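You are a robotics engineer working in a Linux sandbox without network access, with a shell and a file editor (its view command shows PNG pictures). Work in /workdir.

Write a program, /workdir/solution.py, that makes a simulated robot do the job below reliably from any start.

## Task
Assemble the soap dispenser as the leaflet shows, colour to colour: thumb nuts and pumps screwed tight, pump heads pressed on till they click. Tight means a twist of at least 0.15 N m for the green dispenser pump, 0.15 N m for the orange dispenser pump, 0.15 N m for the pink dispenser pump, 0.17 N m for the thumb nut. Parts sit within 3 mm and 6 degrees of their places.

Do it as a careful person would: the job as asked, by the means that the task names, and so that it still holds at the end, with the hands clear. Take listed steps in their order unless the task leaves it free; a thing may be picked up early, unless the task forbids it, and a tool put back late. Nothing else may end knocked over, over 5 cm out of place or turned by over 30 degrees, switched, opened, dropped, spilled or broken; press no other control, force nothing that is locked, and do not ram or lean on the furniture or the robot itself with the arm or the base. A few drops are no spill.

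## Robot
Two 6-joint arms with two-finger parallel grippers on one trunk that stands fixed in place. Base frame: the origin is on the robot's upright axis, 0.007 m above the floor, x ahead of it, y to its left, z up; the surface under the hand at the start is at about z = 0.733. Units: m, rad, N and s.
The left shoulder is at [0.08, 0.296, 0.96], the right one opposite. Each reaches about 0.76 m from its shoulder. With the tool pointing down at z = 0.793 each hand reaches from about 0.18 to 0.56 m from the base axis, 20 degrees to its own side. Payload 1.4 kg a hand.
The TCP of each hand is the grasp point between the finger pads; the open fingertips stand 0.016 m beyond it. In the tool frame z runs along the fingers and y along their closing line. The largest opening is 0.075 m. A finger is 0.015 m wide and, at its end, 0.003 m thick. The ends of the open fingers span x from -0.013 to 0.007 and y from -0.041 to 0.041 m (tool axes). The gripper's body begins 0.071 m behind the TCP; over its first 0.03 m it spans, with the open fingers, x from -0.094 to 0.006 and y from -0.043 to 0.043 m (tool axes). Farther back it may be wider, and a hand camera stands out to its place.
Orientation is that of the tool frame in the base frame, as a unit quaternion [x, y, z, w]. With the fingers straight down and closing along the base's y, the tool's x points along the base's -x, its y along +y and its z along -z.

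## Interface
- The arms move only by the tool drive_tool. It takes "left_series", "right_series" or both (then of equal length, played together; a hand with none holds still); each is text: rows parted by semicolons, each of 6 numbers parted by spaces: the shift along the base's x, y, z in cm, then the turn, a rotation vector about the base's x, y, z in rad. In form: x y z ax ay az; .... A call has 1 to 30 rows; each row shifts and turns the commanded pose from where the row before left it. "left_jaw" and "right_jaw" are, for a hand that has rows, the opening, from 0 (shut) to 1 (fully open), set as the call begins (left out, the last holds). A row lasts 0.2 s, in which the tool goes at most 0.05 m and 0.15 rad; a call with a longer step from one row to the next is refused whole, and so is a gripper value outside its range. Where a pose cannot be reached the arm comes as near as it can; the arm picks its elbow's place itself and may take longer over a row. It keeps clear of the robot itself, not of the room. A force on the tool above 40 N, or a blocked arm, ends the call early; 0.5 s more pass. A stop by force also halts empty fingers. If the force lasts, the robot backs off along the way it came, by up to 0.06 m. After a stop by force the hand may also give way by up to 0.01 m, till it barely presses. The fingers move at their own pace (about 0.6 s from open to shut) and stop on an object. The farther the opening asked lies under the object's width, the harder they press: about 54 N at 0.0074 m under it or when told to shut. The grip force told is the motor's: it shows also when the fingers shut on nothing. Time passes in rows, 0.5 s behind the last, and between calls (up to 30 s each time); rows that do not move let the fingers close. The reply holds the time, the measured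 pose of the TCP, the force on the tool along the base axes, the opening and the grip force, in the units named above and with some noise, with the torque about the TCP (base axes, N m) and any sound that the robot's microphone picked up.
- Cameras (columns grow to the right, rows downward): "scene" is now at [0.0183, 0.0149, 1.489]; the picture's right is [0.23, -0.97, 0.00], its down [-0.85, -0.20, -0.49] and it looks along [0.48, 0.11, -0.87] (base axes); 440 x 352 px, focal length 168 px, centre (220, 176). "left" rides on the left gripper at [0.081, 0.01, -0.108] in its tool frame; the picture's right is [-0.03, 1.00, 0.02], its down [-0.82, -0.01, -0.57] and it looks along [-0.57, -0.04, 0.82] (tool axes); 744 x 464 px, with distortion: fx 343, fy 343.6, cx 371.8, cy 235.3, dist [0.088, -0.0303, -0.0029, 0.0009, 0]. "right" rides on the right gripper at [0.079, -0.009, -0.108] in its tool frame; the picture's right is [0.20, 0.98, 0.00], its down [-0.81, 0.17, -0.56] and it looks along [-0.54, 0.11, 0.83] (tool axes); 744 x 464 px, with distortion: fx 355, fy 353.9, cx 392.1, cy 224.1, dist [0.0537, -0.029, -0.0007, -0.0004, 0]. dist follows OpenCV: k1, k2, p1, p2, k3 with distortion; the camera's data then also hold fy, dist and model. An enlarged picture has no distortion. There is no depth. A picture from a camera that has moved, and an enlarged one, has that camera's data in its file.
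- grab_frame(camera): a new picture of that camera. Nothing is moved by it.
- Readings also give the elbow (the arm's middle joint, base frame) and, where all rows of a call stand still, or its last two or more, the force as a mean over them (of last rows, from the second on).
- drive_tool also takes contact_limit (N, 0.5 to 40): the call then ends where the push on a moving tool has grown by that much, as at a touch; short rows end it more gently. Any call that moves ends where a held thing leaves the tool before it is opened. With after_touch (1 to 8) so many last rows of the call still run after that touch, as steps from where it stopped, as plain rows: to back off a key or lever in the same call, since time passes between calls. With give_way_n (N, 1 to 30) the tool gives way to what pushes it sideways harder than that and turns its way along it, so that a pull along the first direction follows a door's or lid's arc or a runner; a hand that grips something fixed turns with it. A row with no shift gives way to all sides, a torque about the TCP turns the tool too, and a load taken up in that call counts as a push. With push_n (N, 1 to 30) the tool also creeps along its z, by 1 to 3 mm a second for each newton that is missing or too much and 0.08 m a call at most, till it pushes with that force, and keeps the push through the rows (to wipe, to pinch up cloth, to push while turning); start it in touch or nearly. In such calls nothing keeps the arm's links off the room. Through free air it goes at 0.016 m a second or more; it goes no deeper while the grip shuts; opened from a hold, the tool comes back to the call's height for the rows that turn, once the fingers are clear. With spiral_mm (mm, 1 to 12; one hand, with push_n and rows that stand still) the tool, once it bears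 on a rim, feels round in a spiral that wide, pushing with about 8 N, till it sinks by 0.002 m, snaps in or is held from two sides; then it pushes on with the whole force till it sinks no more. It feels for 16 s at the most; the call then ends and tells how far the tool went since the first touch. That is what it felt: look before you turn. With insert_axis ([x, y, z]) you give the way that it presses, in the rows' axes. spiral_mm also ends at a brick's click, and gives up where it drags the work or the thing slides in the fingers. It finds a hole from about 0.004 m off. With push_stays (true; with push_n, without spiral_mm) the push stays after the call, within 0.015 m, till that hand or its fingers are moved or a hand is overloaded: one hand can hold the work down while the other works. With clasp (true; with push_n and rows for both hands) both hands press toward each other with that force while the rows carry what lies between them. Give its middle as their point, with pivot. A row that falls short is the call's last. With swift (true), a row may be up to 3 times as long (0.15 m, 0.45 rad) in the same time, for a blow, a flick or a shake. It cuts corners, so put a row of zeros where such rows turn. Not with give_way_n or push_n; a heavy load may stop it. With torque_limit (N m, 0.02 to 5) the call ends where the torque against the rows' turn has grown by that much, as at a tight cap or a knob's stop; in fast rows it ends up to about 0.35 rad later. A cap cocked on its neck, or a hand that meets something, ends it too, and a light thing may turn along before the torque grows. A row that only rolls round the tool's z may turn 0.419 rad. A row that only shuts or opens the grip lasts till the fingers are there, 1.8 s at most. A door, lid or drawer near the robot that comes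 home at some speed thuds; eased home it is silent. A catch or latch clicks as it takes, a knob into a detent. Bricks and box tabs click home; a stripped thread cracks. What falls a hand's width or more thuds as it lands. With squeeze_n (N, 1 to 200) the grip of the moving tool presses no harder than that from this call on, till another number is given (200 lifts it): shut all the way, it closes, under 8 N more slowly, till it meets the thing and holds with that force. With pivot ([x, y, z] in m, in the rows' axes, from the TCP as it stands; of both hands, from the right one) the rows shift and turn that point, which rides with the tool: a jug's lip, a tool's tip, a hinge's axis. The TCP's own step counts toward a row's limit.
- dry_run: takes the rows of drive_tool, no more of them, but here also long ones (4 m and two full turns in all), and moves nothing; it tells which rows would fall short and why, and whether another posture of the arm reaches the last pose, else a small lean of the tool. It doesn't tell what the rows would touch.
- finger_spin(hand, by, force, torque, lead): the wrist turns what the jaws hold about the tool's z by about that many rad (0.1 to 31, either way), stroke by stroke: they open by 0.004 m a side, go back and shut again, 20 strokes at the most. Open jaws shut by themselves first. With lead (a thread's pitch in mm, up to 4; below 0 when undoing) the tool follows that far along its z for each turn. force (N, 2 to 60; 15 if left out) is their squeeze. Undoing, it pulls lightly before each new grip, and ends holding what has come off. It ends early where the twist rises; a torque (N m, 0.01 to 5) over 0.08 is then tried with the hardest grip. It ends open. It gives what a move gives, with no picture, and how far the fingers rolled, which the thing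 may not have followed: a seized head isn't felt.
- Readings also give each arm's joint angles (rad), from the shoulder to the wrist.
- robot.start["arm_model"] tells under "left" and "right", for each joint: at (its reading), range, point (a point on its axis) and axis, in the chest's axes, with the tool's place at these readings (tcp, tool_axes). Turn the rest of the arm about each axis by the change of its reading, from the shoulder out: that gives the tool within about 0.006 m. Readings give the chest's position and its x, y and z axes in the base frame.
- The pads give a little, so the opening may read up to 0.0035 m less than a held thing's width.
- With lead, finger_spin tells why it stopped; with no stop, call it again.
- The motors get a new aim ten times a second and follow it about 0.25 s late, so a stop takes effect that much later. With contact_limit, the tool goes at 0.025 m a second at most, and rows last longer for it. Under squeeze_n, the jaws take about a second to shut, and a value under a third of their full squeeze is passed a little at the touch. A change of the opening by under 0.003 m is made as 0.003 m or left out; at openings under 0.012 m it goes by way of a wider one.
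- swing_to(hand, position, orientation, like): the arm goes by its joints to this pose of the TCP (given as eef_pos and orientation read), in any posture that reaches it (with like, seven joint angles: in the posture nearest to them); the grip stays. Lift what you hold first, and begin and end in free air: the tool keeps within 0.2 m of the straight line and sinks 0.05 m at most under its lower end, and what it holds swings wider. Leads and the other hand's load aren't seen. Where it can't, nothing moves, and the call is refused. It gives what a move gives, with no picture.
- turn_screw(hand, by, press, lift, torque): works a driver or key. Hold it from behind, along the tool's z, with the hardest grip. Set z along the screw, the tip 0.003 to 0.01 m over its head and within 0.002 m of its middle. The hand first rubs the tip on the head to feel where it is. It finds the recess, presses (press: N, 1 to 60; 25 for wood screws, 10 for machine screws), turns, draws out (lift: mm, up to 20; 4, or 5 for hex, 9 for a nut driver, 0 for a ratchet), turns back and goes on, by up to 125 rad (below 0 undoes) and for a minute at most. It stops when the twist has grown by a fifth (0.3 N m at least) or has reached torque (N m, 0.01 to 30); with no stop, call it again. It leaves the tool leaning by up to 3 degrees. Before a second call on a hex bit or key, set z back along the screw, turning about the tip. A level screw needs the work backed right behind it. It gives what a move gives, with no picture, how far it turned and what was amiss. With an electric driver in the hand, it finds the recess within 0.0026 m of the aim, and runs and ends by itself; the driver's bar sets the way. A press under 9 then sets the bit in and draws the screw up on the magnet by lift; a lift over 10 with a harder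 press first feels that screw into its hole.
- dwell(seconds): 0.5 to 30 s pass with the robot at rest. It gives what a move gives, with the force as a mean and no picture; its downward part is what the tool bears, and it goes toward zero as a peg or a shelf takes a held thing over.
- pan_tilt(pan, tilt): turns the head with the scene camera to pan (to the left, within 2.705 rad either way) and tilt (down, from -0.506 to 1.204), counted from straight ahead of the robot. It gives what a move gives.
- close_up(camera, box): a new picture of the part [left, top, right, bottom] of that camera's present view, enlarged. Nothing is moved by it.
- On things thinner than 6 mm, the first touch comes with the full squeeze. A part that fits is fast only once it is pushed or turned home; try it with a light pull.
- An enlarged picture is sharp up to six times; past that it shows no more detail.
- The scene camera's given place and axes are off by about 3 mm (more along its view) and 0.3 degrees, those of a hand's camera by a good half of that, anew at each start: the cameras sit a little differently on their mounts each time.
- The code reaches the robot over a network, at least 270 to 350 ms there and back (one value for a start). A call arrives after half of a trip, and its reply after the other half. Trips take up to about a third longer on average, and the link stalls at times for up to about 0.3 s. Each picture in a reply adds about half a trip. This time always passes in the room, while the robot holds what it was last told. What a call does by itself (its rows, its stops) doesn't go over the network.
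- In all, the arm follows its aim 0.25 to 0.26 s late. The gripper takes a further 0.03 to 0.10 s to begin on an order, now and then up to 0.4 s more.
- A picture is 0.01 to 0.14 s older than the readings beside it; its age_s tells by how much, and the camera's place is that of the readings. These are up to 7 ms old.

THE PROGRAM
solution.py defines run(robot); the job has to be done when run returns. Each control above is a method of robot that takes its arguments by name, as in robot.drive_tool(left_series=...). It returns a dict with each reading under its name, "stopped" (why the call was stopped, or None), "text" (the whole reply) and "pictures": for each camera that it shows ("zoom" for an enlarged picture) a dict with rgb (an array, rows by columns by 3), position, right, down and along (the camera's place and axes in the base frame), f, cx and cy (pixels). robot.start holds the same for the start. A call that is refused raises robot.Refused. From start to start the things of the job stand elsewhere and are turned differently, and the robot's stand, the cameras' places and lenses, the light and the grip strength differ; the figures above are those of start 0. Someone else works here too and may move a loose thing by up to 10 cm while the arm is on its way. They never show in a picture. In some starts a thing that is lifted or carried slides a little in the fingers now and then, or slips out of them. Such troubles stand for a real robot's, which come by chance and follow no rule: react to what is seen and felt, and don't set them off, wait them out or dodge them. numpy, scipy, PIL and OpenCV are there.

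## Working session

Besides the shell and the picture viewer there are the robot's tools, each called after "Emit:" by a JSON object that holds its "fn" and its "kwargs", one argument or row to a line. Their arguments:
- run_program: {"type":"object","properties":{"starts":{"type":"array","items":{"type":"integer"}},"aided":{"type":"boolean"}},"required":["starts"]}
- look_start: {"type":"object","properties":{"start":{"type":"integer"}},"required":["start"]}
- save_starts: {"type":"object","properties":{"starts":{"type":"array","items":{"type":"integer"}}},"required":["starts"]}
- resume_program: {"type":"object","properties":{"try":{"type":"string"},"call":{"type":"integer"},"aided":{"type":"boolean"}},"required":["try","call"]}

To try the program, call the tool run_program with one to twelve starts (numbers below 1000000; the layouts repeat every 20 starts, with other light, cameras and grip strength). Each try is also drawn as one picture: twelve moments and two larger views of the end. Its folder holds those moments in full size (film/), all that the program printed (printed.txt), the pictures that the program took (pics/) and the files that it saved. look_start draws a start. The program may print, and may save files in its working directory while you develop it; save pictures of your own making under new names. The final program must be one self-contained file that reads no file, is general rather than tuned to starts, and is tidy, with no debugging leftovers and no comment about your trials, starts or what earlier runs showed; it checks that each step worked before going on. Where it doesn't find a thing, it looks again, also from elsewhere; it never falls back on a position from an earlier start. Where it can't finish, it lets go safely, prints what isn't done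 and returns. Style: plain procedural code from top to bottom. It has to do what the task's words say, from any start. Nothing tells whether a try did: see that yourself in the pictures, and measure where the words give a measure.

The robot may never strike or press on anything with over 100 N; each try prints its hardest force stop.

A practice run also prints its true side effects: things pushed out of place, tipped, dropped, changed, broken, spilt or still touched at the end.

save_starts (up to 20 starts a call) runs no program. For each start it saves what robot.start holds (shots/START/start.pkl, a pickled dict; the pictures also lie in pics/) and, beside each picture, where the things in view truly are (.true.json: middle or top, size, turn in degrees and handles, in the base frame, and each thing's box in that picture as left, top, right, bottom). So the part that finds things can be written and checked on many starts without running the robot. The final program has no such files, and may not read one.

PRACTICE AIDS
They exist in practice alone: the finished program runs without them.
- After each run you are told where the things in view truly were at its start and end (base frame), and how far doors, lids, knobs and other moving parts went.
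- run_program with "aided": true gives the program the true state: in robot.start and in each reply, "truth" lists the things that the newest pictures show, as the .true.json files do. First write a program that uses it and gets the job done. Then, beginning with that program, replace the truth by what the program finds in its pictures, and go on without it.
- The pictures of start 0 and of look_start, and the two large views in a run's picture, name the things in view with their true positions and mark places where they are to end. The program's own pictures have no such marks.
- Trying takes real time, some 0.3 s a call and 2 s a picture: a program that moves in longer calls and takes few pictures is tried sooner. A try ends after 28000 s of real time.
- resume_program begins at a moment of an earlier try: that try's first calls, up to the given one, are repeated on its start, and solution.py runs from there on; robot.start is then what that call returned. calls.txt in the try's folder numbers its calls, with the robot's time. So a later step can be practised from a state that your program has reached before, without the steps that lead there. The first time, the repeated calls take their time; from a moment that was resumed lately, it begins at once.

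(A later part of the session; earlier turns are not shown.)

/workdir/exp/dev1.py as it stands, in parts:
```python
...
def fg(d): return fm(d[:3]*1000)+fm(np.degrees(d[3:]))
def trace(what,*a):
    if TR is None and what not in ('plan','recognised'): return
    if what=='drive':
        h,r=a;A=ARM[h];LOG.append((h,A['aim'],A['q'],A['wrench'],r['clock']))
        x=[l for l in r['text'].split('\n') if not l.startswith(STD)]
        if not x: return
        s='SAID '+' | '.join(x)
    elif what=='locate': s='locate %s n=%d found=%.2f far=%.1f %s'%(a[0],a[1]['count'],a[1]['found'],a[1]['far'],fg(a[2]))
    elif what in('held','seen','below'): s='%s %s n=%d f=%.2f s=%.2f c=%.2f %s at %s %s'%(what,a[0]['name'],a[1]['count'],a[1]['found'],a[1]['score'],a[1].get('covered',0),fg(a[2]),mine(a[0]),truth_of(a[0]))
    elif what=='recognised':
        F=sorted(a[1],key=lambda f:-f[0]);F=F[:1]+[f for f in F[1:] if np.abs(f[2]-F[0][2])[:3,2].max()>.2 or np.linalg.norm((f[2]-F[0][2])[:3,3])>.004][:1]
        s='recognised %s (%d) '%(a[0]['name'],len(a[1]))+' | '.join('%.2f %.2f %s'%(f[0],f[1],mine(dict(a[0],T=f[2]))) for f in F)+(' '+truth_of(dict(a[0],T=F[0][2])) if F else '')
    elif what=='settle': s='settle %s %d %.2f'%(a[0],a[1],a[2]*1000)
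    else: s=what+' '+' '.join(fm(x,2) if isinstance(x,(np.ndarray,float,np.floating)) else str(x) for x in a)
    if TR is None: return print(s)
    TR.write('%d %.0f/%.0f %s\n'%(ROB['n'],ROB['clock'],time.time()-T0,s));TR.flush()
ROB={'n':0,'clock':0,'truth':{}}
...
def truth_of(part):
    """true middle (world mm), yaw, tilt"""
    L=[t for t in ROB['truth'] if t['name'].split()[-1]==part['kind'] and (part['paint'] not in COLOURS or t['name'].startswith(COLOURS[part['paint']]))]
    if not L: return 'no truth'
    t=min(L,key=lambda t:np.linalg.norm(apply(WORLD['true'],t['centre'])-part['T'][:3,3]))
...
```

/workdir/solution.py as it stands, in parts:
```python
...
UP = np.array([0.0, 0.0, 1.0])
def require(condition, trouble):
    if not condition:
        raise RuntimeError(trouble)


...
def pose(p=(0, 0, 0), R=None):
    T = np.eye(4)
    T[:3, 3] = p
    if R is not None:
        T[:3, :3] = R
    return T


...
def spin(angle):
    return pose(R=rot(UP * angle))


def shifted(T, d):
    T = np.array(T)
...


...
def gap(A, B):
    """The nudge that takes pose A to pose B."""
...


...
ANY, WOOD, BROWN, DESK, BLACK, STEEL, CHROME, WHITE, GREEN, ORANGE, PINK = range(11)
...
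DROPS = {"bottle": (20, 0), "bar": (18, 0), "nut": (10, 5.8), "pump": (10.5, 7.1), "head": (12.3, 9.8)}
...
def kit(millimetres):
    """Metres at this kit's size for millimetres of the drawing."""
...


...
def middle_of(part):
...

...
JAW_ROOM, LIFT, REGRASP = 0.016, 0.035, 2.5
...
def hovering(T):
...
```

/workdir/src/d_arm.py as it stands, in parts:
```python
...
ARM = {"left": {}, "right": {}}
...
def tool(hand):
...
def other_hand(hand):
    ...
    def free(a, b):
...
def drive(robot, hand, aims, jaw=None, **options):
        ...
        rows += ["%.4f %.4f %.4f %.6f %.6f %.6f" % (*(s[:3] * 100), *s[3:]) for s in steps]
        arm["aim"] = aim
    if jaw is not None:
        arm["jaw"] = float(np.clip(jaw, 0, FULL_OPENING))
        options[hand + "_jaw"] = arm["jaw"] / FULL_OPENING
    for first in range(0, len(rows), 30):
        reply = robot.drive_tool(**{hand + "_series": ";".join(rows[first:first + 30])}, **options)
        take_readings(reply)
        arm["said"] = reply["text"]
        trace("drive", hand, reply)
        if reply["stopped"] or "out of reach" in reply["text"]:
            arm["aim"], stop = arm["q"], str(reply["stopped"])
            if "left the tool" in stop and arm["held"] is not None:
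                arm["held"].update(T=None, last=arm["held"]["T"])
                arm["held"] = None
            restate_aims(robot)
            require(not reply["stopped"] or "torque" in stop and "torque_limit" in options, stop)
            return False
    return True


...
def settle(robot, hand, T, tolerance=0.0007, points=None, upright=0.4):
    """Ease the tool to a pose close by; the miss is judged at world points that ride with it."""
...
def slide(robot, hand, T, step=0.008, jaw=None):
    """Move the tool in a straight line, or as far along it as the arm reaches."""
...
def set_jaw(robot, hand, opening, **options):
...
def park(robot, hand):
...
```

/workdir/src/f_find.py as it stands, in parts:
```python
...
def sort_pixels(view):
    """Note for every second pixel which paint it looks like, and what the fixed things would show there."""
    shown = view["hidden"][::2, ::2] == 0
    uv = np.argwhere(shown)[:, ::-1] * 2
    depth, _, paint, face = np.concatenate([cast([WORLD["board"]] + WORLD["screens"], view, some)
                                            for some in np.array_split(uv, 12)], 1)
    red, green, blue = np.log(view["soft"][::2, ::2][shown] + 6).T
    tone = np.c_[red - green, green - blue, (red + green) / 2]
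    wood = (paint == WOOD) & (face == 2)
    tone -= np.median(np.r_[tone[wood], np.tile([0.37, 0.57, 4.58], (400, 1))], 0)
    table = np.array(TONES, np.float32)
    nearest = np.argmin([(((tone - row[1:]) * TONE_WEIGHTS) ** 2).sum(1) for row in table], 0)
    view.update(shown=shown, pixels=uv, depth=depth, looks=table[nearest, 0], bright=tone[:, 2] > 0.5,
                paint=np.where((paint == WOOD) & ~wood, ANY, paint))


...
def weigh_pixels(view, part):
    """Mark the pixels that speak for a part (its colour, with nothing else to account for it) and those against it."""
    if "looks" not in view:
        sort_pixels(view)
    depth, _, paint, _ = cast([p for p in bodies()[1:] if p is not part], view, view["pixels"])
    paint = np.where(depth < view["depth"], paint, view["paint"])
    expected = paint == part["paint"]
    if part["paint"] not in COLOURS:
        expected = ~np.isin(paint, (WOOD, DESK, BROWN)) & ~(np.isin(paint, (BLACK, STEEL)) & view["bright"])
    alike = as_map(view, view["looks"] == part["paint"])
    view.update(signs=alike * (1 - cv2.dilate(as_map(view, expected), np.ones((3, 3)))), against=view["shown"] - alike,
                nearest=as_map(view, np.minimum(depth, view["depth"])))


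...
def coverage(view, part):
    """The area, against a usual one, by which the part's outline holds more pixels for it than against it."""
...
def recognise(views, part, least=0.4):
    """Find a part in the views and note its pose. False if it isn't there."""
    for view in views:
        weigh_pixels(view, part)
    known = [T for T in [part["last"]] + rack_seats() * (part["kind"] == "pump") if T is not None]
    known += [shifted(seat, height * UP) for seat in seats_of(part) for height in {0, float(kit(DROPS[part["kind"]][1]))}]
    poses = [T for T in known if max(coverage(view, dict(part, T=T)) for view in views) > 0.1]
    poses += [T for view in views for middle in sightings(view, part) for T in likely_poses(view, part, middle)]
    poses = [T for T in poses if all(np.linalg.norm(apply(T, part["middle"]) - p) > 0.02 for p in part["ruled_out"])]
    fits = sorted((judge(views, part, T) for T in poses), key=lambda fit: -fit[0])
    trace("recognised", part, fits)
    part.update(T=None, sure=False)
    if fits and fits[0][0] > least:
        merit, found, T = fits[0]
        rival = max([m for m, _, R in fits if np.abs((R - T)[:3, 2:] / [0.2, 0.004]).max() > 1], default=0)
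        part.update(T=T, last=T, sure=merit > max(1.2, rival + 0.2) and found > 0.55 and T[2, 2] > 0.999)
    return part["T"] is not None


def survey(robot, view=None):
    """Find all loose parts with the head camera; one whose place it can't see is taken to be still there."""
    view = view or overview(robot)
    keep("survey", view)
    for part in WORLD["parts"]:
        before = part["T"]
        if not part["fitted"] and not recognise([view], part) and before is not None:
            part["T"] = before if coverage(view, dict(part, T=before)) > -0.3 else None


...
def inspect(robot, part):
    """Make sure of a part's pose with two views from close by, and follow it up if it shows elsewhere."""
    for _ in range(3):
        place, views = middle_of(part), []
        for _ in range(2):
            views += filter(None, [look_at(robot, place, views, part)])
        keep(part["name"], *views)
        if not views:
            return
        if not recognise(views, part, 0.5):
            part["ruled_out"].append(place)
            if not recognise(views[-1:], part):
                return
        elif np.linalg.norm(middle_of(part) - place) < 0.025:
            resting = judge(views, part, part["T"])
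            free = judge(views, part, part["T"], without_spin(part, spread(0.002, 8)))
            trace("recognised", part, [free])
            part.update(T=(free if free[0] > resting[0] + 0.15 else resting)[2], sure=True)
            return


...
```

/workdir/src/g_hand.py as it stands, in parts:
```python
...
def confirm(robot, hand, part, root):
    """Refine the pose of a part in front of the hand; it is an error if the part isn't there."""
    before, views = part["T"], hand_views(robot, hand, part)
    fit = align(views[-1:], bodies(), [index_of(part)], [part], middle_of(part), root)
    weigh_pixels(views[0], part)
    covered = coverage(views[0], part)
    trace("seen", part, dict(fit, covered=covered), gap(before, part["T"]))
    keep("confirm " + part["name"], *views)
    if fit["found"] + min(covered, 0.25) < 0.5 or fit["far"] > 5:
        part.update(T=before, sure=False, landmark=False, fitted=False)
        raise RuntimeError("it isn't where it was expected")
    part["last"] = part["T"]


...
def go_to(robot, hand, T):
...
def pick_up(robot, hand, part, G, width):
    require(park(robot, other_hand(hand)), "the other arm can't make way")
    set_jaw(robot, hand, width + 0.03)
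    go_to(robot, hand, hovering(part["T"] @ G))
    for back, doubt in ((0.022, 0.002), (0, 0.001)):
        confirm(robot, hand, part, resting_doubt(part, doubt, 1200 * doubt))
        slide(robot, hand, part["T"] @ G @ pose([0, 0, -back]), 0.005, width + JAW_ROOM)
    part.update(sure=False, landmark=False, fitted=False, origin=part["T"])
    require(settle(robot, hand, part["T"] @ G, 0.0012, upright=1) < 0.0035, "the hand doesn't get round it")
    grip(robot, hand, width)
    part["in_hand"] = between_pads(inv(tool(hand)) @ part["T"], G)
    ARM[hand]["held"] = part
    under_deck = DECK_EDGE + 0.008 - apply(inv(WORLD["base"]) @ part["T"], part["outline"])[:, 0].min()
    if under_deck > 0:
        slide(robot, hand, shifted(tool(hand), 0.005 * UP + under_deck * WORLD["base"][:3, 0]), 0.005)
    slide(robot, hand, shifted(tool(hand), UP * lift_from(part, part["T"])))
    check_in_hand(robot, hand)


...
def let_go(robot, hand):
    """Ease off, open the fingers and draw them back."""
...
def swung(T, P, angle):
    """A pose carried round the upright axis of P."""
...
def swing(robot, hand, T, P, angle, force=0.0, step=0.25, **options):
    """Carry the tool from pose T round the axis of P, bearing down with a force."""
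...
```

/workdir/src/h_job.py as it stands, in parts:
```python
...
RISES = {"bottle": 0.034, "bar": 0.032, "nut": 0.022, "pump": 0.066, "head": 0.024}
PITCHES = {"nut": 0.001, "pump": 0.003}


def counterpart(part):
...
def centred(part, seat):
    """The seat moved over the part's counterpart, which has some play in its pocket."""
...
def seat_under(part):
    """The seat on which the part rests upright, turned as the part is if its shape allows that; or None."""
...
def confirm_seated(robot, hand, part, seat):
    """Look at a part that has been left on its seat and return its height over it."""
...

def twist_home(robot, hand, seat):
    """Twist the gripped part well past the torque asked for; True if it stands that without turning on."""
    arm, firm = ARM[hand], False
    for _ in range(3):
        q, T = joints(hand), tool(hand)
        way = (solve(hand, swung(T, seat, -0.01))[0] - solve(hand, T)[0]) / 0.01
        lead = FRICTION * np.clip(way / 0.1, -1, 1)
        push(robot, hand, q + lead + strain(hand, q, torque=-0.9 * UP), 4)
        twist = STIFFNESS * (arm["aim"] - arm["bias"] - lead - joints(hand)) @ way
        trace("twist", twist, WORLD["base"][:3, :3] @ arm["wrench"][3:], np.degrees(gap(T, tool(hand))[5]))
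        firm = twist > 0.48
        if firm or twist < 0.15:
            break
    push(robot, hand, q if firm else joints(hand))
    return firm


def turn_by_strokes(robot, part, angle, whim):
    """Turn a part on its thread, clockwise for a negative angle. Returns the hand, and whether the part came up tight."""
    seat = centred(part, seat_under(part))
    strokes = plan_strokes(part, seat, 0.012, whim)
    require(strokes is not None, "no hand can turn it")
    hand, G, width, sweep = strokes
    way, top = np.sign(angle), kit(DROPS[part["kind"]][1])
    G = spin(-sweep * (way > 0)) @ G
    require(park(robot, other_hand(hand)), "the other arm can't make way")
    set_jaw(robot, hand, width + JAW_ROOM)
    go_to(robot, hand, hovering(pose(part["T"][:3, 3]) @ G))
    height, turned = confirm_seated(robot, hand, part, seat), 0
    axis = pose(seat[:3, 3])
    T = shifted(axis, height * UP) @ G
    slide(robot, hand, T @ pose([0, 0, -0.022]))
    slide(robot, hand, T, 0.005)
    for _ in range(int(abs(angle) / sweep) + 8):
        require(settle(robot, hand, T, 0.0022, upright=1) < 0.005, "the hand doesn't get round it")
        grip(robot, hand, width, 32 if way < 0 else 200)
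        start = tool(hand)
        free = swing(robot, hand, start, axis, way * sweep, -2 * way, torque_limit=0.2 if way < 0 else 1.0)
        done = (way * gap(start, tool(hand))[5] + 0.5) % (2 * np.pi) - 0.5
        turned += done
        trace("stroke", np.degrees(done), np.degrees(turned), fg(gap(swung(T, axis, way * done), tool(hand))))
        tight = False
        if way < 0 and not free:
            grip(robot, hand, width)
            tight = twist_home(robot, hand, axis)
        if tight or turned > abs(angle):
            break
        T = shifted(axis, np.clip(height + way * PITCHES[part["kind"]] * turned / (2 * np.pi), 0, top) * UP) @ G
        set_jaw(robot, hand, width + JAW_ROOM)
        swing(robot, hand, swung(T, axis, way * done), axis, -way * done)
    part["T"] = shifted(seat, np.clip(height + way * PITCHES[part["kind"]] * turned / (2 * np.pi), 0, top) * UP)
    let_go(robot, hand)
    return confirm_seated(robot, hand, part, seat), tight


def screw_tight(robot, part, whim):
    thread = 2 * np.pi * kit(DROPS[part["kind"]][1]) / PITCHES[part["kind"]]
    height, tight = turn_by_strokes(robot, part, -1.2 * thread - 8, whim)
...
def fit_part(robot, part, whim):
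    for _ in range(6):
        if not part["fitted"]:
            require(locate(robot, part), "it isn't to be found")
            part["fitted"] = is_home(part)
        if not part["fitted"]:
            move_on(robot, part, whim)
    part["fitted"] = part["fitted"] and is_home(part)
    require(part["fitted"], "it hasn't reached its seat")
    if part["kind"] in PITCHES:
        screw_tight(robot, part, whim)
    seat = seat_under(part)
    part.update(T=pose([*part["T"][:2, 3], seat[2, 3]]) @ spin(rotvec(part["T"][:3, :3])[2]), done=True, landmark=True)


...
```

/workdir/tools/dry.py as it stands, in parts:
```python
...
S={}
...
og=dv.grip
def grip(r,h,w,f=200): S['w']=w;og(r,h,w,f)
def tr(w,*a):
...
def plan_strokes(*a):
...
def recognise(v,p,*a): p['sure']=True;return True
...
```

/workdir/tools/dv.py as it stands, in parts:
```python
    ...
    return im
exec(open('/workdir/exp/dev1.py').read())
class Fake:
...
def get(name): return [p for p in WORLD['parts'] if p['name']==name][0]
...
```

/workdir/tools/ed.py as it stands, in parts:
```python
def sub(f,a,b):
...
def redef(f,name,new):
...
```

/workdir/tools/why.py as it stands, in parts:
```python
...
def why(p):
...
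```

```bash
cd /workdir/tools; python3 - <<'E'
from ed import *
sub('g_hand.py','''    if fit["found"] + min(covered, 0.25) < 0.5 or fit["far"] > 5:
''','''    if fit["count"] < 25:
        part["T"] = before
    elif fit["found"] + 0.3 * min(covered, 0.6) < (0.33 if part["paint"] == CHROME else 0.45) or fit["far"] > 5:
''')
sub('g_hand.py','''it is an error if the part isn't there."""''','''it is an error if the part's place shows and is empty."""''')
sub('f_find.py','''bright=tone[:, 2] > 0.5,''','''light=tone[:, 2],''')
sub('f_find.py','''        expected = ~np.isin(paint, (WOOD, DESK, BROWN)) & ~(np.isin(paint, (BLACK, STEEL)) & view["bright"])
''','''        lightest = np.select([np.isin(paint, (WOOD, DESK, BROWN)), paint == BLACK, paint == STEEL], [-9, -0.2, 0.5], 9)
        expected = view["light"] < lightest
''')
sub('f_find.py','''for view in views) > 0.1]''','''for view in views) > 0.1 - 0.3 * (part["paint"] == CHROME)]''')
sub('f_find.py','''        part.update(T=T, last=T, sure=merit > max(1.2, rival + 0.2) and found > 0.55 and T[2, 2] > 0.999)
''','''        part.update(T=T, sure=merit > max(1.2, rival + 0.2) and found > 0.55 and T[2, 2] > 0.999)
        if part["sure"] or part["last"] is None:
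            part["last"] = T
''')
sub('f_find.py','''        if not part["fitted"] and not recognise([view], part) and before is not None:
            part["T"] = before if coverage(view, dict(part, T=before)) > -0.3 else None
''','''        if not part["fitted"]:
            recognise([view], part)
            if before is not None and not part["sure"] and coverage(view, dict(part, T=before)) > -0.3:
                part["T"] = before
''')
sub('f_find.py','''            part.update(T=(free if free[0] > resting[0] + 0.15 else resting)[2], sure=True)
''','''            T = (free if free[0] > resting[0] + 0.15 else resting)[2]
            part.update(T=T, last=T, sure=True)
''')
sub('d_arm.py','''        arm["said"] = reply["text"]
''','''        arm.update(said=reply["text"], stop=str(reply["stopped"]))
''')
sub('d_arm.py','''            arm["aim"], stop = arm["q"], str(reply["stopped"])
''','''            arm["aim"], stop = arm["q"], arm["stop"]
''')
redef('h_job.py','twist_home','')
redef('h_job.py','turn_by_strokes','''
def turn_by_strokes(robot, part, angle, whim):
    """Turn a part on its thread, clockwise for a negative angle. Returns its height, and whether it came up tight.

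    Once a quick, light stroke meets resistance, two slow ones with the full grip have to be stopped as well."""
    seat = centred(part, seat_under(part))
    strokes = plan_strokes(part, seat, 0.012, whim)
    require(strokes is not None, "no hand can turn it")
    hand, G, width, sweep = strokes
    way, top = np.sign(angle), kit(DROPS[part["kind"]][1])
    G = spin(-sweep * (way > 0)) @ G
    require(park(robot, other_hand(hand)), "the other arm can't make way")
    set_jaw(robot, hand, width + JAW_ROOM)
    go_to(robot, hand, hovering(pose(part["T"][:3, 3]) @ G))
    height, axis = confirm_seated(robot, hand, part, seat), pose(seat[:3, 3])
    turned, stops, twist = 0, 0, 2 * TIGHT
    T = shifted(axis, np.clip(height, 0, top) * UP) @ G
    slide(robot, hand, T @ pose([0, 0, -0.022]))
    slide(robot, hand, T, 0.005)
    for _ in range(int(abs(angle) / sweep) + 12):
        require(settle(robot, hand, T, 0.0012 if stops else 0.0022, upright=1) < 0.005, "the hand doesn't get round it")
        grip(robot, hand, part, width, 200 if stops or way > 0 else 32)
        start = tool(hand)
        if stops:
            swing(robot, hand, start, axis, -min(sweep, 0.6), step=0.04, torque_limit=twist)
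        else:
            swing(robot, hand, start, axis, way * sweep, -2 * way, torque_limit=0.2 if way < 0 else 1.0)
        stopped, done = way < 0 and "torque" in ARM[hand]["stop"], (way * gap(start, tool(hand))[5] + 0.5) % (2 * np.pi) - 0.5
        twist = max(twist - 0.04 * (stops and not stopped), 1.3 * TIGHT)
        turned, stops = turned + done, stopped * (stops + 1)
        height = np.clip(height + way * PITCHES[part["kind"]] * done / (2 * np.pi), 0, top)
        trace("stroke", stops, np.degrees(done), np.degrees(turned), fg(gap(T, start)), fg(gap(swung(T, axis, way * done), tool(hand))), ROB.get("Mz"), truth_of(part))
        if stops == 3 or turned > abs(angle):
            break
        T = shifted(axis, height * UP) @ G
        set_jaw(robot, hand, width + JAW_ROOM)
        swing(robot, hand, swung(T, axis, way * done), axis, -way * done)
    part["T"] = shifted(seat, height * UP)
    let_go(robot, hand)
    return confirm_seated(robot, hand, part, seat), stops == 3
''')
sub('h_job.py','''PITCHES = {"nut": 0.001, "pump": 0.003}
''','''PITCHES = {"nut": 0.001, "pump": 0.003}
TIGHT = 0.17
''')
redef('g_hand.py','grip','''
def grip(robot, hand, part, width, force=200):
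    set_jaw(robot, hand, 0, squeeze_n=force)
    trace("grip", ARM[hand]["opening"] * 1000, width * 1000)
    if ARM[hand]["opening"] < width / 3:
        part.update(fitted=False, sure=False, ruled_out=[middle_of(part)], T=None)
    require(-0.0045 < ARM[hand]["opening"] - width < 0.0025, "the fingers didn't close on it as they should")
''')
sub('g_hand.py','    grip(robot, hand, width)\n','    grip(robot, hand, part, width)\n')
sub('exp/dev1.py',"        x=[l for l in r['text']","        ROB['Mz']='Mz %.2f'%A['wrench'][5]\n        x=[l for l in r['text']")
sub('tools/dry.py',"def grip(r,h,w,f=200): S['w']=w;og(r,h,w,f)","def grip(r,h,p,w,f=200): S['w']=w;og(r,h,p,w,f)")
E
export OMP_NUM_THREADS=1 OPENBLAS_NUM_THREADS=1; python3 dry.py 0 | uniq -c; cd ..; cat src/*.py exp/dev1.py > solution.py
```

```text
      1 == 0 12
      1 The dispenser is assembled.
      1   calls 489 24s
```

Emit:
{"fn": "run_program", "kwargs": {
  "starts": [101,102,105,109,111,112,114,118],
  "aided": true
}}

```text
start 101: the program ran to its end; ended at 1732 s after 1062 calls; force stops 0; side effects: none; picture: runs/019_start101/film.png
truly, at the start (base frame, m): green dispenser bottle middle [0.384, 0.16, 0.807], turned -179.0 degrees; orange dispenser bottle middle [0.38, -0.148, 0.807], turned -86.0 degrees; pink dispenser bottle middle [0.19, 0.138, 0.769], turned -53.0 degrees; lock bar middle [0.46, -0.091, 0.775], turned 145.0 degrees; green dispenser pump middle [0.626, -0.215, 0.807], turned 171.0 degrees; green pump head middle [0.432, -0.23, 0.769], turned -3.0 degrees; orange dispenser pump middle [0.68, -0.16, 0.807], turned -157.0 degrees; orange pump head middle [0.559, 0.016, 0.769], turned -134.0 degrees; pink dispenser pump middle [0.572,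 -0.27, 0.807], turned 117.0 degrees; pink pump head middle [0.283, -0.049, 0.769], turned 116.0 degrees; thumb nut middle [0.328, 0.108, 0.767], turned 82.0 degrees; thumb nut middle [0.564, -0.326, 0.767], turned 105.0 degrees; dispenser holder middle [0.511, -0.028, 0.808], turned -44.0 degrees; dispenser board middle [0.474, -0.066, 0.779], turned -44.0 degrees; yellow t-shirt middle [0.317, 0.394, 0.774], its own corners (two of the hem, then the upper outer ends) [[0.26, 0.362, 0.748], [0.342, 0.321, 0.748], [0.383, 0.324, 0.748], [0.227, 0.42, 0.748]], the middle of its top edge [0.401, 0.451, 0.748], 20% lying open; dispenser leaflet middle [0.67, 0.211, 0.879], turned -45.0 degrees
truly, at the end (base frame, m): green dispenser bottle middle [0.464, 0.016, 0.811], turned -45.0 degrees; orange dispenser bottle middle [0.51, -0.029, 0.811], turned -46.0 degrees; pink dispenser bottle middle [0.556, -0.073, 0.811], turned -46.0 degrees; lock bar middle [0.509, -0.028, 0.844], turned 136.0 degrees; green dispenser pump middle [0.464, 0.016, 0.844], turned 25.0 degrees; green pump head middle [0.458, 0.01, 0.88], turned -45.0 degrees; orange dispenser pump middle [0.51, -0.029, 0.844], turned 38.0 degrees; orange pump head middle [0.505, -0.034, 0.88], turned -44.0 degrees; pink dispenser pump middle [0.556, -0.073, 0.844], turned -31.0 degrees; pink pump head middle [0.55, -0.079, 0.88], turned -44.0 degrees; thumb nut middle [0.427, 0.052, 0.856], turned -176.0 degrees; thumb nut middle [0.593, -0.11, 0.856], turned 119.0 degrees; yellow t-shirt middle [0.317, 0.394, 0.774], its own corners (two of the hem, then the upper outer ends) [[0.26, 0.362, 0.748], [0.342, 0.321, 0.748], [0.383, 0.324, 0.748], [0.227, 0.42, 0.748]], the middle of its top edge [0.401, 0.451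, 0.748], 20% lying open; lock of locker twenty-six middle [0.089, 0.514, 0.788], turned to 37.1 degrees (shut 0.0, open 90.0); dispenser board middle [0.474, -0.066, 0.779], turned -44.0 degrees
truly, parts that move: lock of locker twenty-six turns from 0 (shut) to 90 (open) degrees: 37.1 at the start, 37.1 to 37.1 on the way, 37.1 at the end
Trouble with the pink bottle: no hand gets at it
Trouble with the pink bottle: no hand gets at it
The dispenser is assembled.

start 102: the program ran to its end; ended at 1532 s after 982 calls; force stops 0; side effects: none; picture: runs/019_start102/film.png
truly, at the start (base frame, m): green dispenser bottle middle [0.397, 0.272, 0.814], turned 87.0 degrees; orange dispenser bottle middle [0.334, 0.14, 0.814], turned 79.0 degrees; pink dispenser bottle middle [0.394, 0.181, 0.814], turned 152.0 degrees; lock bar middle [0.416, -0.041, 0.779], turned 128.0 degrees; green dispenser pump middle [0.651, -0.143, 0.813], turned -173.0 degrees; green pump head middle [0.263, 0.18, 0.773], turned -71.0 degrees; orange dispenser pump middle [0.522, -0.243, 0.813], turned -94.0 degrees; orange pump head middle [0.328, -0.014, 0.773], turned -3.0 degrees; pink dispenser pump middle [0.586, -0.193, 0.813], turned -168.0 degrees; pink pump head middle [0.302, -0.073, 0.773], turned 23.0 degrees; thumb nut middle [0.579, 0.087, 0.761], turned -51.0 degrees; thumb nut middle [0.419, -0.181, 0.771], turned 148.0 degrees; dispenser holder middle [0.492, 0.019, 0.815], turned -52.0 degrees; dispenser board middle [0.448, -0.016, 0.784], turned -52.0 degrees; yellow t-shirt middle [0.354, 0.462, 0.777], its own corners (two of the hem, then the upper outer ends) [[0.293, 0.437, 0.751], [0.37, 0.386, 0.751], [0.41, 0.383, 0.751],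 [0.269, 0.499, 0.751]], the middle of its top edge [0.445, 0.507, 0.751], 20% lying open; dispenser leaflet middle [0.711, 0.159, 0.882], turned -57.0 degrees
truly, at the end (base frame, m): green dispenser bottle middle [0.451, 0.071, 0.818], turned 127.0 degrees; orange dispenser bottle middle [0.492, 0.018, 0.818], turned 126.0 degrees; pink dispenser bottle middle [0.534, -0.035, 0.818], turned 127.0 degrees; lock bar middle [0.491, 0.019, 0.853], turned 128.0 degrees; green dispenser pump middle [0.451, 0.071, 0.852], turned 120.0 degrees; green pump head middle [0.444, 0.066, 0.891], turned -51.0 degrees; orange dispenser pump middle [0.492, 0.018, 0.852], turned 77.0 degrees; orange pump head middle [0.485, 0.013, 0.891], turned -52.0 degrees; pink dispenser pump middle [0.534, -0.035, 0.852], turned -11.0 degrees; pink pump head middle [0.527, -0.04, 0.891], turned -51.0 degrees; thumb nut middle [0.416, 0.115, 0.865], turned -46.0 degrees; thumb nut middle [0.568, -0.078, 0.865], turned -66.0 degrees; yellow t-shirt middle [0.354, 0.462, 0.777], its own corners (two of the hem, then the upper outer ends) [[0.293, 0.437, 0.751], [0.37, 0.386, 0.751], [0.41, 0.383, 0.751], [0.269, 0.499, 0.751]], the middle of its top edge [0.445, 0.507, 0.751], 20% lying open; lock of locker twenty-six middle [0.144, 0.611, 0.791], turned to 16.9 degrees (shut 0.0, open 90.0)
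truly, parts that move: lock of locker twenty-six turns from 0 (shut) to 90 (open) degrees: 16.9 at the start, 16.9 to 16.9 on the way, 16.9 at the end
Trouble with the nut: stopped in row 6 (left hand): the held thing left the tool; the commanded pose is now the measured one
The dispenser is assembled.

start 105: the program ran to its end; ended at 2817 s after 1862 calls; force stops 0; side effects: none; picture: runs/019_start105/film.png
truly, at the start (base frame, m): green dispenser bottle middle [0.263, 0.126, 0.8], turned 135.0 degrees; orange dispenser bottle middle [0.317, 0.327, 0.8], turned 29.0 degrees; pink dispenser bottle middle [0.268, 0.282, 0.8], turned -56.0 degrees; lock bar middle [0.399, 0.068, 0.766], turned 128.0 degrees; green dispenser pump middle [0.65, -0.035, 0.8], turned -83.0 degrees; green pump head middle [0.472, 0.246, 0.761], turned 124.0 degrees; orange dispenser pump middle [0.53, -0.14, 0.8], turned -148.0 degrees; orange pump head middle [0.372, 0.373, 0.761], turned 70.0 degrees; pink dispenser pump middle [0.59, -0.088, 0.8], turned -116.0 degrees; pink pump head middle [0.608, 0.152, 0.746], turned 124.0 degrees; thumb nut middle [0.362, -0.07, 0.751], turned 137.0 degrees; thumb nut middle [0.465, -0.155, 0.758], turned 120.0 degrees; dispenser holder middle [0.487, 0.113, 0.801], turned -49.0 degrees; dispenser board middle [0.446, 0.077, 0.771], turned -49.0 degrees; dispenser leaflet middle [0.645, 0.341, 0.87], turned -47.0 degrees; yellow t-shirt middle [0.325, 0.548, 0.765], its own corners (two of the hem, then the upper outer ends) [[0.266, 0.52, 0.739], [0.345, 0.474, 0.739], [0.385, 0.473, 0.738], [0.237, 0.581, 0.738]], the middle of its top edge [0.413, 0.598, 0.739], 20% lying open
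truly, at the end (base frame, m): green dispenser bottle middle [0.444, 0.163, 0.804], turned 129.0 degrees; orange dispenser bottle middle [0.486, 0.114, 0.804], turned -51.0 degrees; pink dispenser bottle middle [0.53, 0.064, 0.804], turned -51.0 degrees; lock bar middle [0.486, 0.114, 0.838], turned 130.0 degrees; green dispenser pump middle [0.444, 0.163, 0.837], turned -114.0 degrees; green pump head middle [0.437, 0.157, 0.875], turned -48.0 degrees; orange dispenser pump middle [0.486, 0.114, 0.837], turned -78.0 degrees; orange pump head middle [0.48, 0.108, 0.875], turned -51.0 degrees; pink dispenser pump middle [0.53, 0.064, 0.837], turned 149.0 degrees; pink pump head middle [0.523, 0.058, 0.876], turned -48.0 degrees; thumb nut middle [0.565, 0.023, 0.85], turned -147.0 degrees; thumb nut middle [0.409, 0.204, 0.85], turned 51.0 degrees; yellow t-shirt middle [0.325, 0.548, 0.765], its own corners (two of the hem, then the upper outer ends) [[0.266, 0.52, 0.739], [0.345, 0.474, 0.739], [0.385, 0.473, 0.738], [0.237, 0.581, 0.738]], the middle of its top edge [0.413, 0.598, 0.739], 20% lying open
truly, parts that move: lock of locker twenty-six turns from 0 (shut) to 90 (open) degrees: 38.9 at the start, 38.9 to 38.9 on the way, 38.9 at the end
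Trouble with the nut: it doesn't sit on its seat
Trouble with the nut: it doesn't go onto its seat
Trouble with the nut: it doesn't go onto its seat
Trouble with the green pump: the hand doesn't get round it
Trouble with the orange pump: it doesn't go onto its seat
Trouble with the orange pump: it doesn't go onto its seat
The dispenser is assembled.

start 109: the program ran to its end; ended at 2624 s after 1303 calls; force stops 0; side effects: none; picture: runs/019_start109/film.png
truly, at the start (base frame, m): green dispenser bottle middle [0.279, 0.177, 0.796], turned 179.0 degrees; orange dispenser bottle middle [0.657, 0.151, 0.796], turned 86.0 degrees; pink dispenser bottle middle [0.296, 0.254, 0.796], turned -37.0 degrees; lock bar middle [0.473, 0.057, 0.763], turned 141.0 degrees; green dispenser pump middle [0.688, -0.065, 0.796], turned -114.0 degrees; green pump head middle [0.527, 0.223, 0.757], turned -152.0 degrees; orange dispenser pump middle [0.638, -0.127, 0.796], turned 139.0 degrees; orange pump head middle [0.278, 0.125, 0.757], turned -146.0 degrees; pink dispenser pump middle [0.738, -0.003, 0.796], turned -34.0 degrees; pink pump head middle [0.332, 0.052, 0.757], turned 18.0 degrees; thumb nut middle [0.511, -0.065, 0.755], turned 135.0 degrees; thumb nut middle [0.718, 0.041, 0.755], turned -21.0 degrees; dispenser holder middle [0.553, 0.115, 0.797], turned -39.0 degrees; dispenser board middle [0.518, 0.072, 0.767], turned -39.0 degrees; yellow t-shirt middle [0.319, 0.517, 0.762], its own corners (two of the hem, then the upper outer ends) [[0.266, 0.479, 0.735], [0.352, 0.446, 0.735], [0.392, 0.453, 0.735], [0.228, 0.534, 0.735]], the middle of its top edge [0.398, 0.581, 0.735], 20% lying open
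truly, at the end (base frame, m): green dispenser bottle middle [0.501, 0.156, 0.8], turned -39.0 degrees; orange dispenser bottle middle [0.553, 0.114, 0.8], turned 141.0 degrees; pink dispenser bottle middle [0.603, 0.073, 0.8], turned -39.0 degrees; lock bar middle [0.554, 0.115, 0.834], turned 141.0 degrees; green dispenser pump middle [0.689, -0.066, 0.796], turned -114.0 degrees; green pump head middle [0.528, 0.223, 0.757], turned -152.0 degrees; orange dispenser pump middle [0.639, -0.127, 0.796], turned 139.0 degrees; orange pump head middle [0.278, 0.125, 0.757], turned -146.0 degrees; pink dispenser pump middle [0.739, -0.004, 0.796], turned -34.0 degrees; pink pump head middle [0.399, 0.033, 0.757], turned 29.0 degrees; thumb nut middle [0.63, 0.049, 0.846], turned 74.0 degrees; thumb nut middle [0.719, 0.041, 0.755], turned -21.0 degrees; yellow t-shirt middle [0.319, 0.517, 0.762], its own corners (two of the hem, then the upper outer ends) [[0.266, 0.479, 0.735], [0.352, 0.446, 0.735], [0.392, 0.453, 0.735], [0.228, 0.534, 0.735]], the middle of its top edge [0.398, 0.581, 0.735], 20% lying open; lock of locker twenty-six middle [0.081, 0.615, 0.775], turned to 61.0 degrees (shut 0.0, open 90.0)
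truly, parts that move: lock of locker twenty-six turns from 0 (shut) to 90 (open) degrees: 61 at the start, 61 to 61 on the way, 61 at the end
Trouble with the nut: the hand doesn't get round it
Trouble with the nut: the hand doesn't get round it
Trouble with the nut: the hand doesn't get round it
Trouble with the pink bottle: it doesn't sit on its seat
Trouble with the pink bottle: it isn't where it was expected
Trouble with the pink bottle: the fingers didn't close on it as they should
Trouble with the pink bottle: no grasp takes it to its seat
Trouble with the nut: no hand gets at it
Trouble with the nut: no hand gets at it
Trouble with the nut: it isn't where it was expected
Trouble with the nut: it isn't to be found
Trouble with the nut: no hand gets at it
Trouble with the nut: no hand gets at it
Trouble with the nut: it isn't to be found
Trouble with the nut: it isn't to be found
Trouble with the nut: no hand gets at it
Trouble with the nut: no hand gets at it
Trouble with the nut: it isn't where it was expected
Trouble with the nut: it doesn't go onto its seat
Trouble with the nut: no hand gets at it
Trouble with the nut: no hand gets at it
Trouble with the nut: it isn't to be found
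Trouble with the nut: it isn't to be found
Trouble with the nut: no hand gets at it
Trouble with the nut: no hand gets at it
Trouble with the nut: it isn't to be found
Stopped: not every nut could be fitted
Not done: green pump, orange pump, pink pump, green head, orange head, pink head, nut, nut

start 111: the program ran to its end; ended at 327 s after 195 calls; force stops 0; side effects: none; picture: runs/019_start111/film.png
truly, at the start (base frame, m): green dispenser bottle middle [0.397, -0.064, 0.809], turned -10.0 degrees; orange dispenser bottle middle [0.229, 0.061, 0.809], turned 46.0 degrees; pink dispenser bottle middle [0.428, 0.275, 0.809], turned -34.0 degrees; lock bar middle [0.486, -0.006, 0.775], turned 137.0 degrees; green dispenser pump middle [0.619, -0.194, 0.809], turned 135.0 degrees; green pump head middle [0.355, -0.018, 0.769], turned -48.0 degrees; orange dispenser pump middle [0.724, -0.07, 0.809], turned -25.0 degrees; orange pump head middle [0.368, 0.181, 0.769], turned 4.0 degrees; pink dispenser pump middle [0.671, -0.132, 0.809], turned -25.0 degrees; pink pump head middle [0.328, 0.262, 0.769], turned -112.0 degrees; thumb nut middle [0.545, 0.125, 0.767], turned 153.0 degrees; thumb nut middle [0.568, -0.205, 0.767], turned -31.0 degrees; dispenser holder middle [0.537, 0.056, 0.81], turned -40.0 degrees; dispenser board middle [0.5, 0.013, 0.779], turned -40.0 degrees; yellow t-shirt middle [0.312, 0.462, 0.773], its own corners (two of the hem, then the upper outer ends) [[0.257, 0.426, 0.747], [0.342, 0.391, 0.747], [0.383, 0.397, 0.746], [0.221, 0.482, 0.746]], the middle of its top edge [0.392, 0.525, 0.747], 20% lying open; dispenser leaflet middle [0.678, 0.285, 0.878], turned -41.0 degrees
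truly, at the end (base frame, m): green dispenser bottle middle [0.485, 0.1, 0.813], turned -40.0 degrees; orange dispenser bottle middle [0.536, 0.056, 0.813], turned 140.0 degrees; pink dispenser bottle middle [0.588, 0.013, 0.813], turned -42.0 degrees; lock bar middle [0.502, 0.024, 0.766], turned 137.0 degrees; green dispenser pump middle [0.619, -0.194, 0.809], turned 135.0 degrees; green pump head middle [0.355, -0.018, 0.769], turned -48.0 degrees; orange dispenser pump middle [0.724, -0.07, 0.809], turned -25.0 degrees; orange pump head middle [0.368, 0.181, 0.769], turned 4.0 degrees; pink dispenser pump middle [0.671, -0.132, 0.809], turned -25.0 degrees; pink pump head middle [0.328, 0.262, 0.769], turned -112.0 degrees; thumb nut middle [0.545, 0.125, 0.767], turned 153.0 degrees; thumb nut middle [0.568, -0.205, 0.767], turned -31.0 degrees; yellow t-shirt middle [0.312, 0.462, 0.773], its own corners (two of the hem, then the upper outer ends) [[0.257, 0.426, 0.747], [0.342, 0.391, 0.747], [0.383, 0.397, 0.746], [0.221, 0.482, 0.746]], the middle of its top edge [0.392, 0.525, 0.747], 20% lying open; lock of locker twenty-six middle [0.075, 0.566, 0.786], turned to 5.6 degrees (shut 0.0, open 90.0)
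truly, parts that move: lock of locker twenty-six turns from 0 (shut) to 90 (open) degrees: 5.6 at the start, 5.6 to 5.6 on the way, 5.6 at the end
Trouble with the bar: stopped in row 6 (left hand): the held thing left the tool; the commanded pose is now the measured one
Trouble with the bar: no hand gets at it
Trouble with the bar: no hand gets at it
Trouble with the bar: no hand gets at it
Trouble with the bar: no hand gets at it
Trouble with the bar: no hand gets at it
Trouble with the bar: no hand gets at it
Trouble with the bar: no hand gets at it
Trouble with the bar: no hand gets at it
Stopped: not every bar could be fitted
Not done: bar, green pump, orange pump, pink pump, green head, orange head, pink head, nut, nut

start 112: the program ran to its end; ended at 1736 s after 971 calls; force stops 0; side effects: none; picture: runs/019_start112/film.png
truly, at the start (base frame, m): green dispenser bottle middle [0.348, 0.407, 0.81], turned -72.0 degrees; orange dispenser bottle middle [0.278, 0.335, 0.81], turned 54.0 degrees; pink dispenser bottle middle [0.22, 0.273, 0.81], turned -120.0 degrees; lock bar middle [0.445, 0.093, 0.776], turned 138.0 degrees; green dispenser pump middle [0.58, -0.071, 0.81], turned -39.0 degrees; green pump head middle [0.288, 0.099, 0.77], turned 58.0 degrees; orange dispenser pump middle [0.683, 0.056, 0.81], turned -46.0 degrees; orange pump head middle [0.388, 0.031, 0.77], turned -77.0 degrees; pink dispenser pump middle [0.631, -0.008, 0.81], turned 2.0 degrees; pink pump head middle [0.215, 0.167, 0.77], turned 86.0 degrees; thumb nut middle [0.46, -0.052, 0.767], turned 138.0 degrees; thumb nut middle [0.504, -0.05, 0.767], turned 153.0 degrees; dispenser holder middle [0.493, 0.178, 0.811], turned -39.0 degrees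; dispenser board middle [0.457, 0.134, 0.78], turned -39.0 degrees; yellow t-shirt middle [0.26, 0.579, 0.774], its own corners (two of the hem, then the upper outer ends) [[0.207, 0.542, 0.748], [0.292, 0.509, 0.748], [0.332, 0.515, 0.747], [0.169, 0.597, 0.747]], the middle of its top edge [0.34, 0.643, 0.748], 20% lying open
truly, at the end (base frame, m): green dispenser bottle middle [0.441, 0.221, 0.814], turned -39.0 degrees; orange dispenser bottle middle [0.493, 0.179, 0.814], turned -39.0 degrees; pink dispenser bottle middle [0.544, 0.136, 0.814], turned 141.0 degrees; lock bar middle [0.492, 0.179, 0.849], turned 141.0 degrees; green dispenser pump middle [0.58, -0.071, 0.81], turned -39.0 degrees; green pump head middle [0.288, 0.099, 0.77], turned 58.0 degrees; orange dispenser pump middle [0.683, 0.056, 0.81], turned -46.0 degrees; orange pump head middle [0.388, 0.031, 0.77], turned -77.0 degrees; pink dispenser pump middle [0.631, -0.008, 0.81], turned 2.0 degrees; pink pump head middle [0.215, 0.167, 0.77], turned 86.0 degrees; thumb nut middle [0.398, 0.256, 0.861], turned -112.0 degrees; thumb nut middle [0.579, 0.111, 0.866], turned 163.0 degrees; yellow t-shirt middle [0.26, 0.579, 0.774], its own corners (two of the hem, then the upper outer ends) [[0.207, 0.542, 0.748], [0.292, 0.509, 0.748], [0.332, 0.515, 0.747], [0.169, 0.597, 0.747]], the middle of its top edge [0.34, 0.643, 0.748], 20% lying open
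truly, parts that move: lock of locker twenty-six turns from 0 (shut) to 90 (open) degrees: 66.3 at the start, 66.3 to 66.3 on the way, 66.3 at the end
Trouble with the nut: it isn't where it was expected
Trouble with the nut: it doesn't go onto its seat
Trouble with the nut: it isn't where it was expected
Trouble with the nut: it isn't where it was expected
Trouble with the nut: it isn't to be found
Trouble with the nut: it isn't to be found
Trouble with the nut: it isn't to be found
Trouble with the nut: it isn't to be found
Trouble with the nut: it isn't to be found
Stopped: not every nut could be fitted
Not done: green pump, orange pump, pink pump, green head, orange head, pink head, nut

start 114: the program ran to its end; ended at 3169 s after 1846 calls; force stops 1, the hardest at 96 N; side effects: none; picture: runs/019_start114/film.png
truly, at the start (base frame, m): green dispenser bottle middle [0.426, 0.379, 0.77], turned 36.0 degrees; orange dispenser bottle middle [0.376, 0.215, 0.807], turned 23.0 degrees; pink dispenser bottle middle [0.236, 0.229, 0.807], turned -91.0 degrees; lock bar middle [0.415, 0.015, 0.775], turned 136.0 degrees; green dispenser pump middle [0.514, -0.162, 0.807], turned 154.0 degrees; green pump head middle [0.403, -0.071, 0.77], turned 135.0 degrees; orange dispenser pump middle [0.573, -0.115, 0.807], turned 71.0 degrees; orange pump head middle [0.287, 0.189, 0.77], turned -40.0 degrees; pink dispenser pump middle [0.632, -0.068, 0.807], turned -129.0 degrees; pink pump head middle [0.503, 0.218, 0.758], turned -27.0 degrees; thumb nut middle [0.596, 0.104, 0.761], turned 144.0 degrees; thumb nut middle [0.557, -0.077, 0.768], turned 149.0 degrees; dispenser holder middle [0.486, 0.08, 0.808], turned -52.0 degrees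; dispenser board middle [0.445, 0.048, 0.78], turned -52.0 degrees; dispenser leaflet middle [0.654, 0.289, 0.881], turned -58.0 degrees; yellow t-shirt middle [0.35, 0.525, 0.776], its own corners (two of the hem, then the upper outer ends) [[0.289, 0.501, 0.75], [0.366, 0.45, 0.75], [0.407, 0.447, 0.749], [0.265, 0.563, 0.749]], the middle of its top edge [0.441, 0.571, 0.75], 20% lying open
truly, at the end (base frame, m): green dispenser bottle middle [0.448, 0.129, 0.811], turned 126.0 degrees; orange dispenser bottle middle [0.487, 0.08, 0.811], turned -54.0 degrees; pink dispenser bottle middle [0.525, 0.031, 0.811], turned -53.0 degrees; lock bar middle [0.485, 0.081, 0.843], turned 129.0 degrees; green dispenser pump middle [0.448, 0.129, 0.843], turned 123.0 degrees; green pump head middle [0.442, 0.124, 0.88], turned -51.0 degrees; orange dispenser pump middle [0.487, 0.08, 0.843], turned 22.0 degrees; orange pump head middle [0.38, 0.253, 0.77], turned -27.0 degrees; pink dispenser pump middle [0.525, 0.031, 0.843], turned 125.0 degrees; pink pump head middle [0.519, 0.026, 0.879], turned -52.0 degrees; thumb nut middle [0.557, -0.009, 0.855], turned -141.0 degrees; thumb nut middle [0.416, 0.169, 0.855], turned 40.0 degrees; yellow t-shirt middle [0.35, 0.525, 0.776], its own corners (two of the hem, then the upper outer ends) [[0.289, 0.501, 0.75], [0.366, 0.45, 0.75], [0.407, 0.447, 0.749], [0.265, 0.563, 0.749]], the middle of its top edge [0.441, 0.571, 0.75], 20% lying open
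truly, parts that move: lock of locker twenty-six turns from 0 (shut) to 90 (open) degrees: 71.8 at the start, 71.8 to 71.8 on the way, 71.8 at the end
Trouble with the nut: it isn't to be found
Trouble with the nut: it isn't where it was expected
Trouble with the nut: it isn't where it was expected
Trouble with the nut: it isn't where it was expected
Trouble with the pink pump: it doesn't go onto its seat
Trouble with the pink pump: it doesn't go onto its seat
Trouble with the orange head: stopped in row 2 (left hand): the force on the tool passed its limit at 96 N (the readings are from after the stop); the commanded pose is now the measured one
Trouble with the orange head: no grasp takes it to its seat
Trouble with the orange head: no grasp takes it to its seat
Trouble with the orange head: no grasp takes it to its seat
Trouble with the orange head: no grasp takes it to its seat
Trouble with the orange head: no grasp takes it to its seat
Trouble with the orange head: no grasp takes it to its seat
Trouble with the orange head: no grasp takes it to its seat
Trouble with the orange head: no grasp takes it to its seat
Stopped: not every head could be fitted
Not done: orange head

start 118: the program ran to its end; ended at 1191 s after 745 calls; force stops 0; side effects: none; picture: runs/019_start118/film.png
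truly, at the start (base frame, m): green dispenser bottle middle [0.482, 0.133, 0.791], turned -90.0 degrees; orange dispenser bottle middle [0.676, -0.082, 0.791], turned 36.0 degrees; pink dispenser bottle middle [0.298, 0.023, 0.791], turned 101.0 degrees; lock bar middle [0.498, -0.113, 0.759], turned 128.0 degrees; green dispenser pump middle [0.577, -0.284, 0.79], turned -71.0 degrees; green pump head middle [0.357, 0.188, 0.742], turned 28.0 degrees; orange dispenser pump middle [0.653, -0.25, 0.79], turned -52.0 degrees; orange pump head middle [0.342, -0.114, 0.74], turned -71.0 degrees; pink dispenser pump middle [0.711, -0.204, 0.79], turned -52.0 degrees; pink pump head middle [0.312, -0.075, 0.742], turned 26.0 degrees; thumb nut middle [0.393, -0.085, 0.752], turned 168.0 degrees; thumb nut middle [0.591, -0.361, 0.752], turned 145.0 degrees; dispenser board middle [0.527, -0.09, 0.763], turned -52.0 degrees; dispenser holder middle [0.566, -0.058, 0.792], turned -52.0 degrees; yellow t-shirt middle [0.429, 0.387, 0.76], its own corners (two of the hem, then the upper outer ends) [[0.369, 0.362, 0.734], [0.445, 0.311, 0.734], [0.486, 0.309, 0.733], [0.344, 0.424, 0.733]], the middle of its top edge [0.52, 0.432, 0.734], 20% lying open
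truly, at the end (base frame, m): green dispenser bottle middle [0.528, -0.011, 0.794], turned -52.0 degrees; orange dispenser bottle middle [0.566, -0.059, 0.794], turned 128.0 degrees; pink dispenser bottle middle [0.604, -0.107, 0.794], turned 128.0 degrees; lock bar middle [0.566, -0.059, 0.826], turned 128.0 degrees; green dispenser pump middle [0.577, -0.278, 0.758], turned -142.0 degrees; green pump head middle [0.357, 0.188, 0.742], turned 28.0 degrees; orange dispenser pump middle [0.653, -0.25, 0.79], turned -52.0 degrees; orange pump head middle [0.342, -0.114, 0.74], turned -71.0 degrees; pink dispenser pump middle [0.711, -0.204, 0.79], turned -52.0 degrees; pink pump head middle [0.478, -0.208, 0.754], turned 23.0 degrees; thumb nut middle [0.498, 0.029, 0.837], turned 143.0 degrees; thumb nut middle [0.642, -0.284, 0.752], turned 138.0 degrees; yellow t-shirt middle [0.429, 0.387, 0.76], its own corners (two of the hem, then the upper outer ends) [[0.369, 0.362, 0.734], [0.445, 0.311, 0.734], [0.486, 0.309, 0.733], [0.344, 0.424, 0.733]], the middle of its top edge [0.52, 0.432, 0.734], 20% lying open; key of locker twenty-six middle [0.204, 0.524, 0.774], turned -57.0 degrees; lock of locker twenty-six middle [0.218, 0.534, 0.774], turned to 72.3 degrees (shut 0.0, open 90.0)
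truly, parts that move: lock of locker twenty-six turns from 0 (shut) to 90 (open) degrees: 72.3 at the start, 72.3 to 72.3 on the way, 72.3 at the end
Trouble with the bar: it has slid too far in the fingers
Trouble with the nut: it doesn't go onto its seat
Trouble with the nut: it isn't where it was expected
Trouble with the nut: no hand gets at it
Trouble with the nut: no hand gets at it
Trouble with the nut: no hand gets at it
Trouble with the nut: no hand gets at it
Trouble with the nut: no hand gets at it
Trouble with the nut: no hand gets at it
Trouble with the nut: no hand gets at it
Stopped: not every nut could be fitted
Not done: green pump, orange pump, pink pump, green head, orange head, pink head, nut
```

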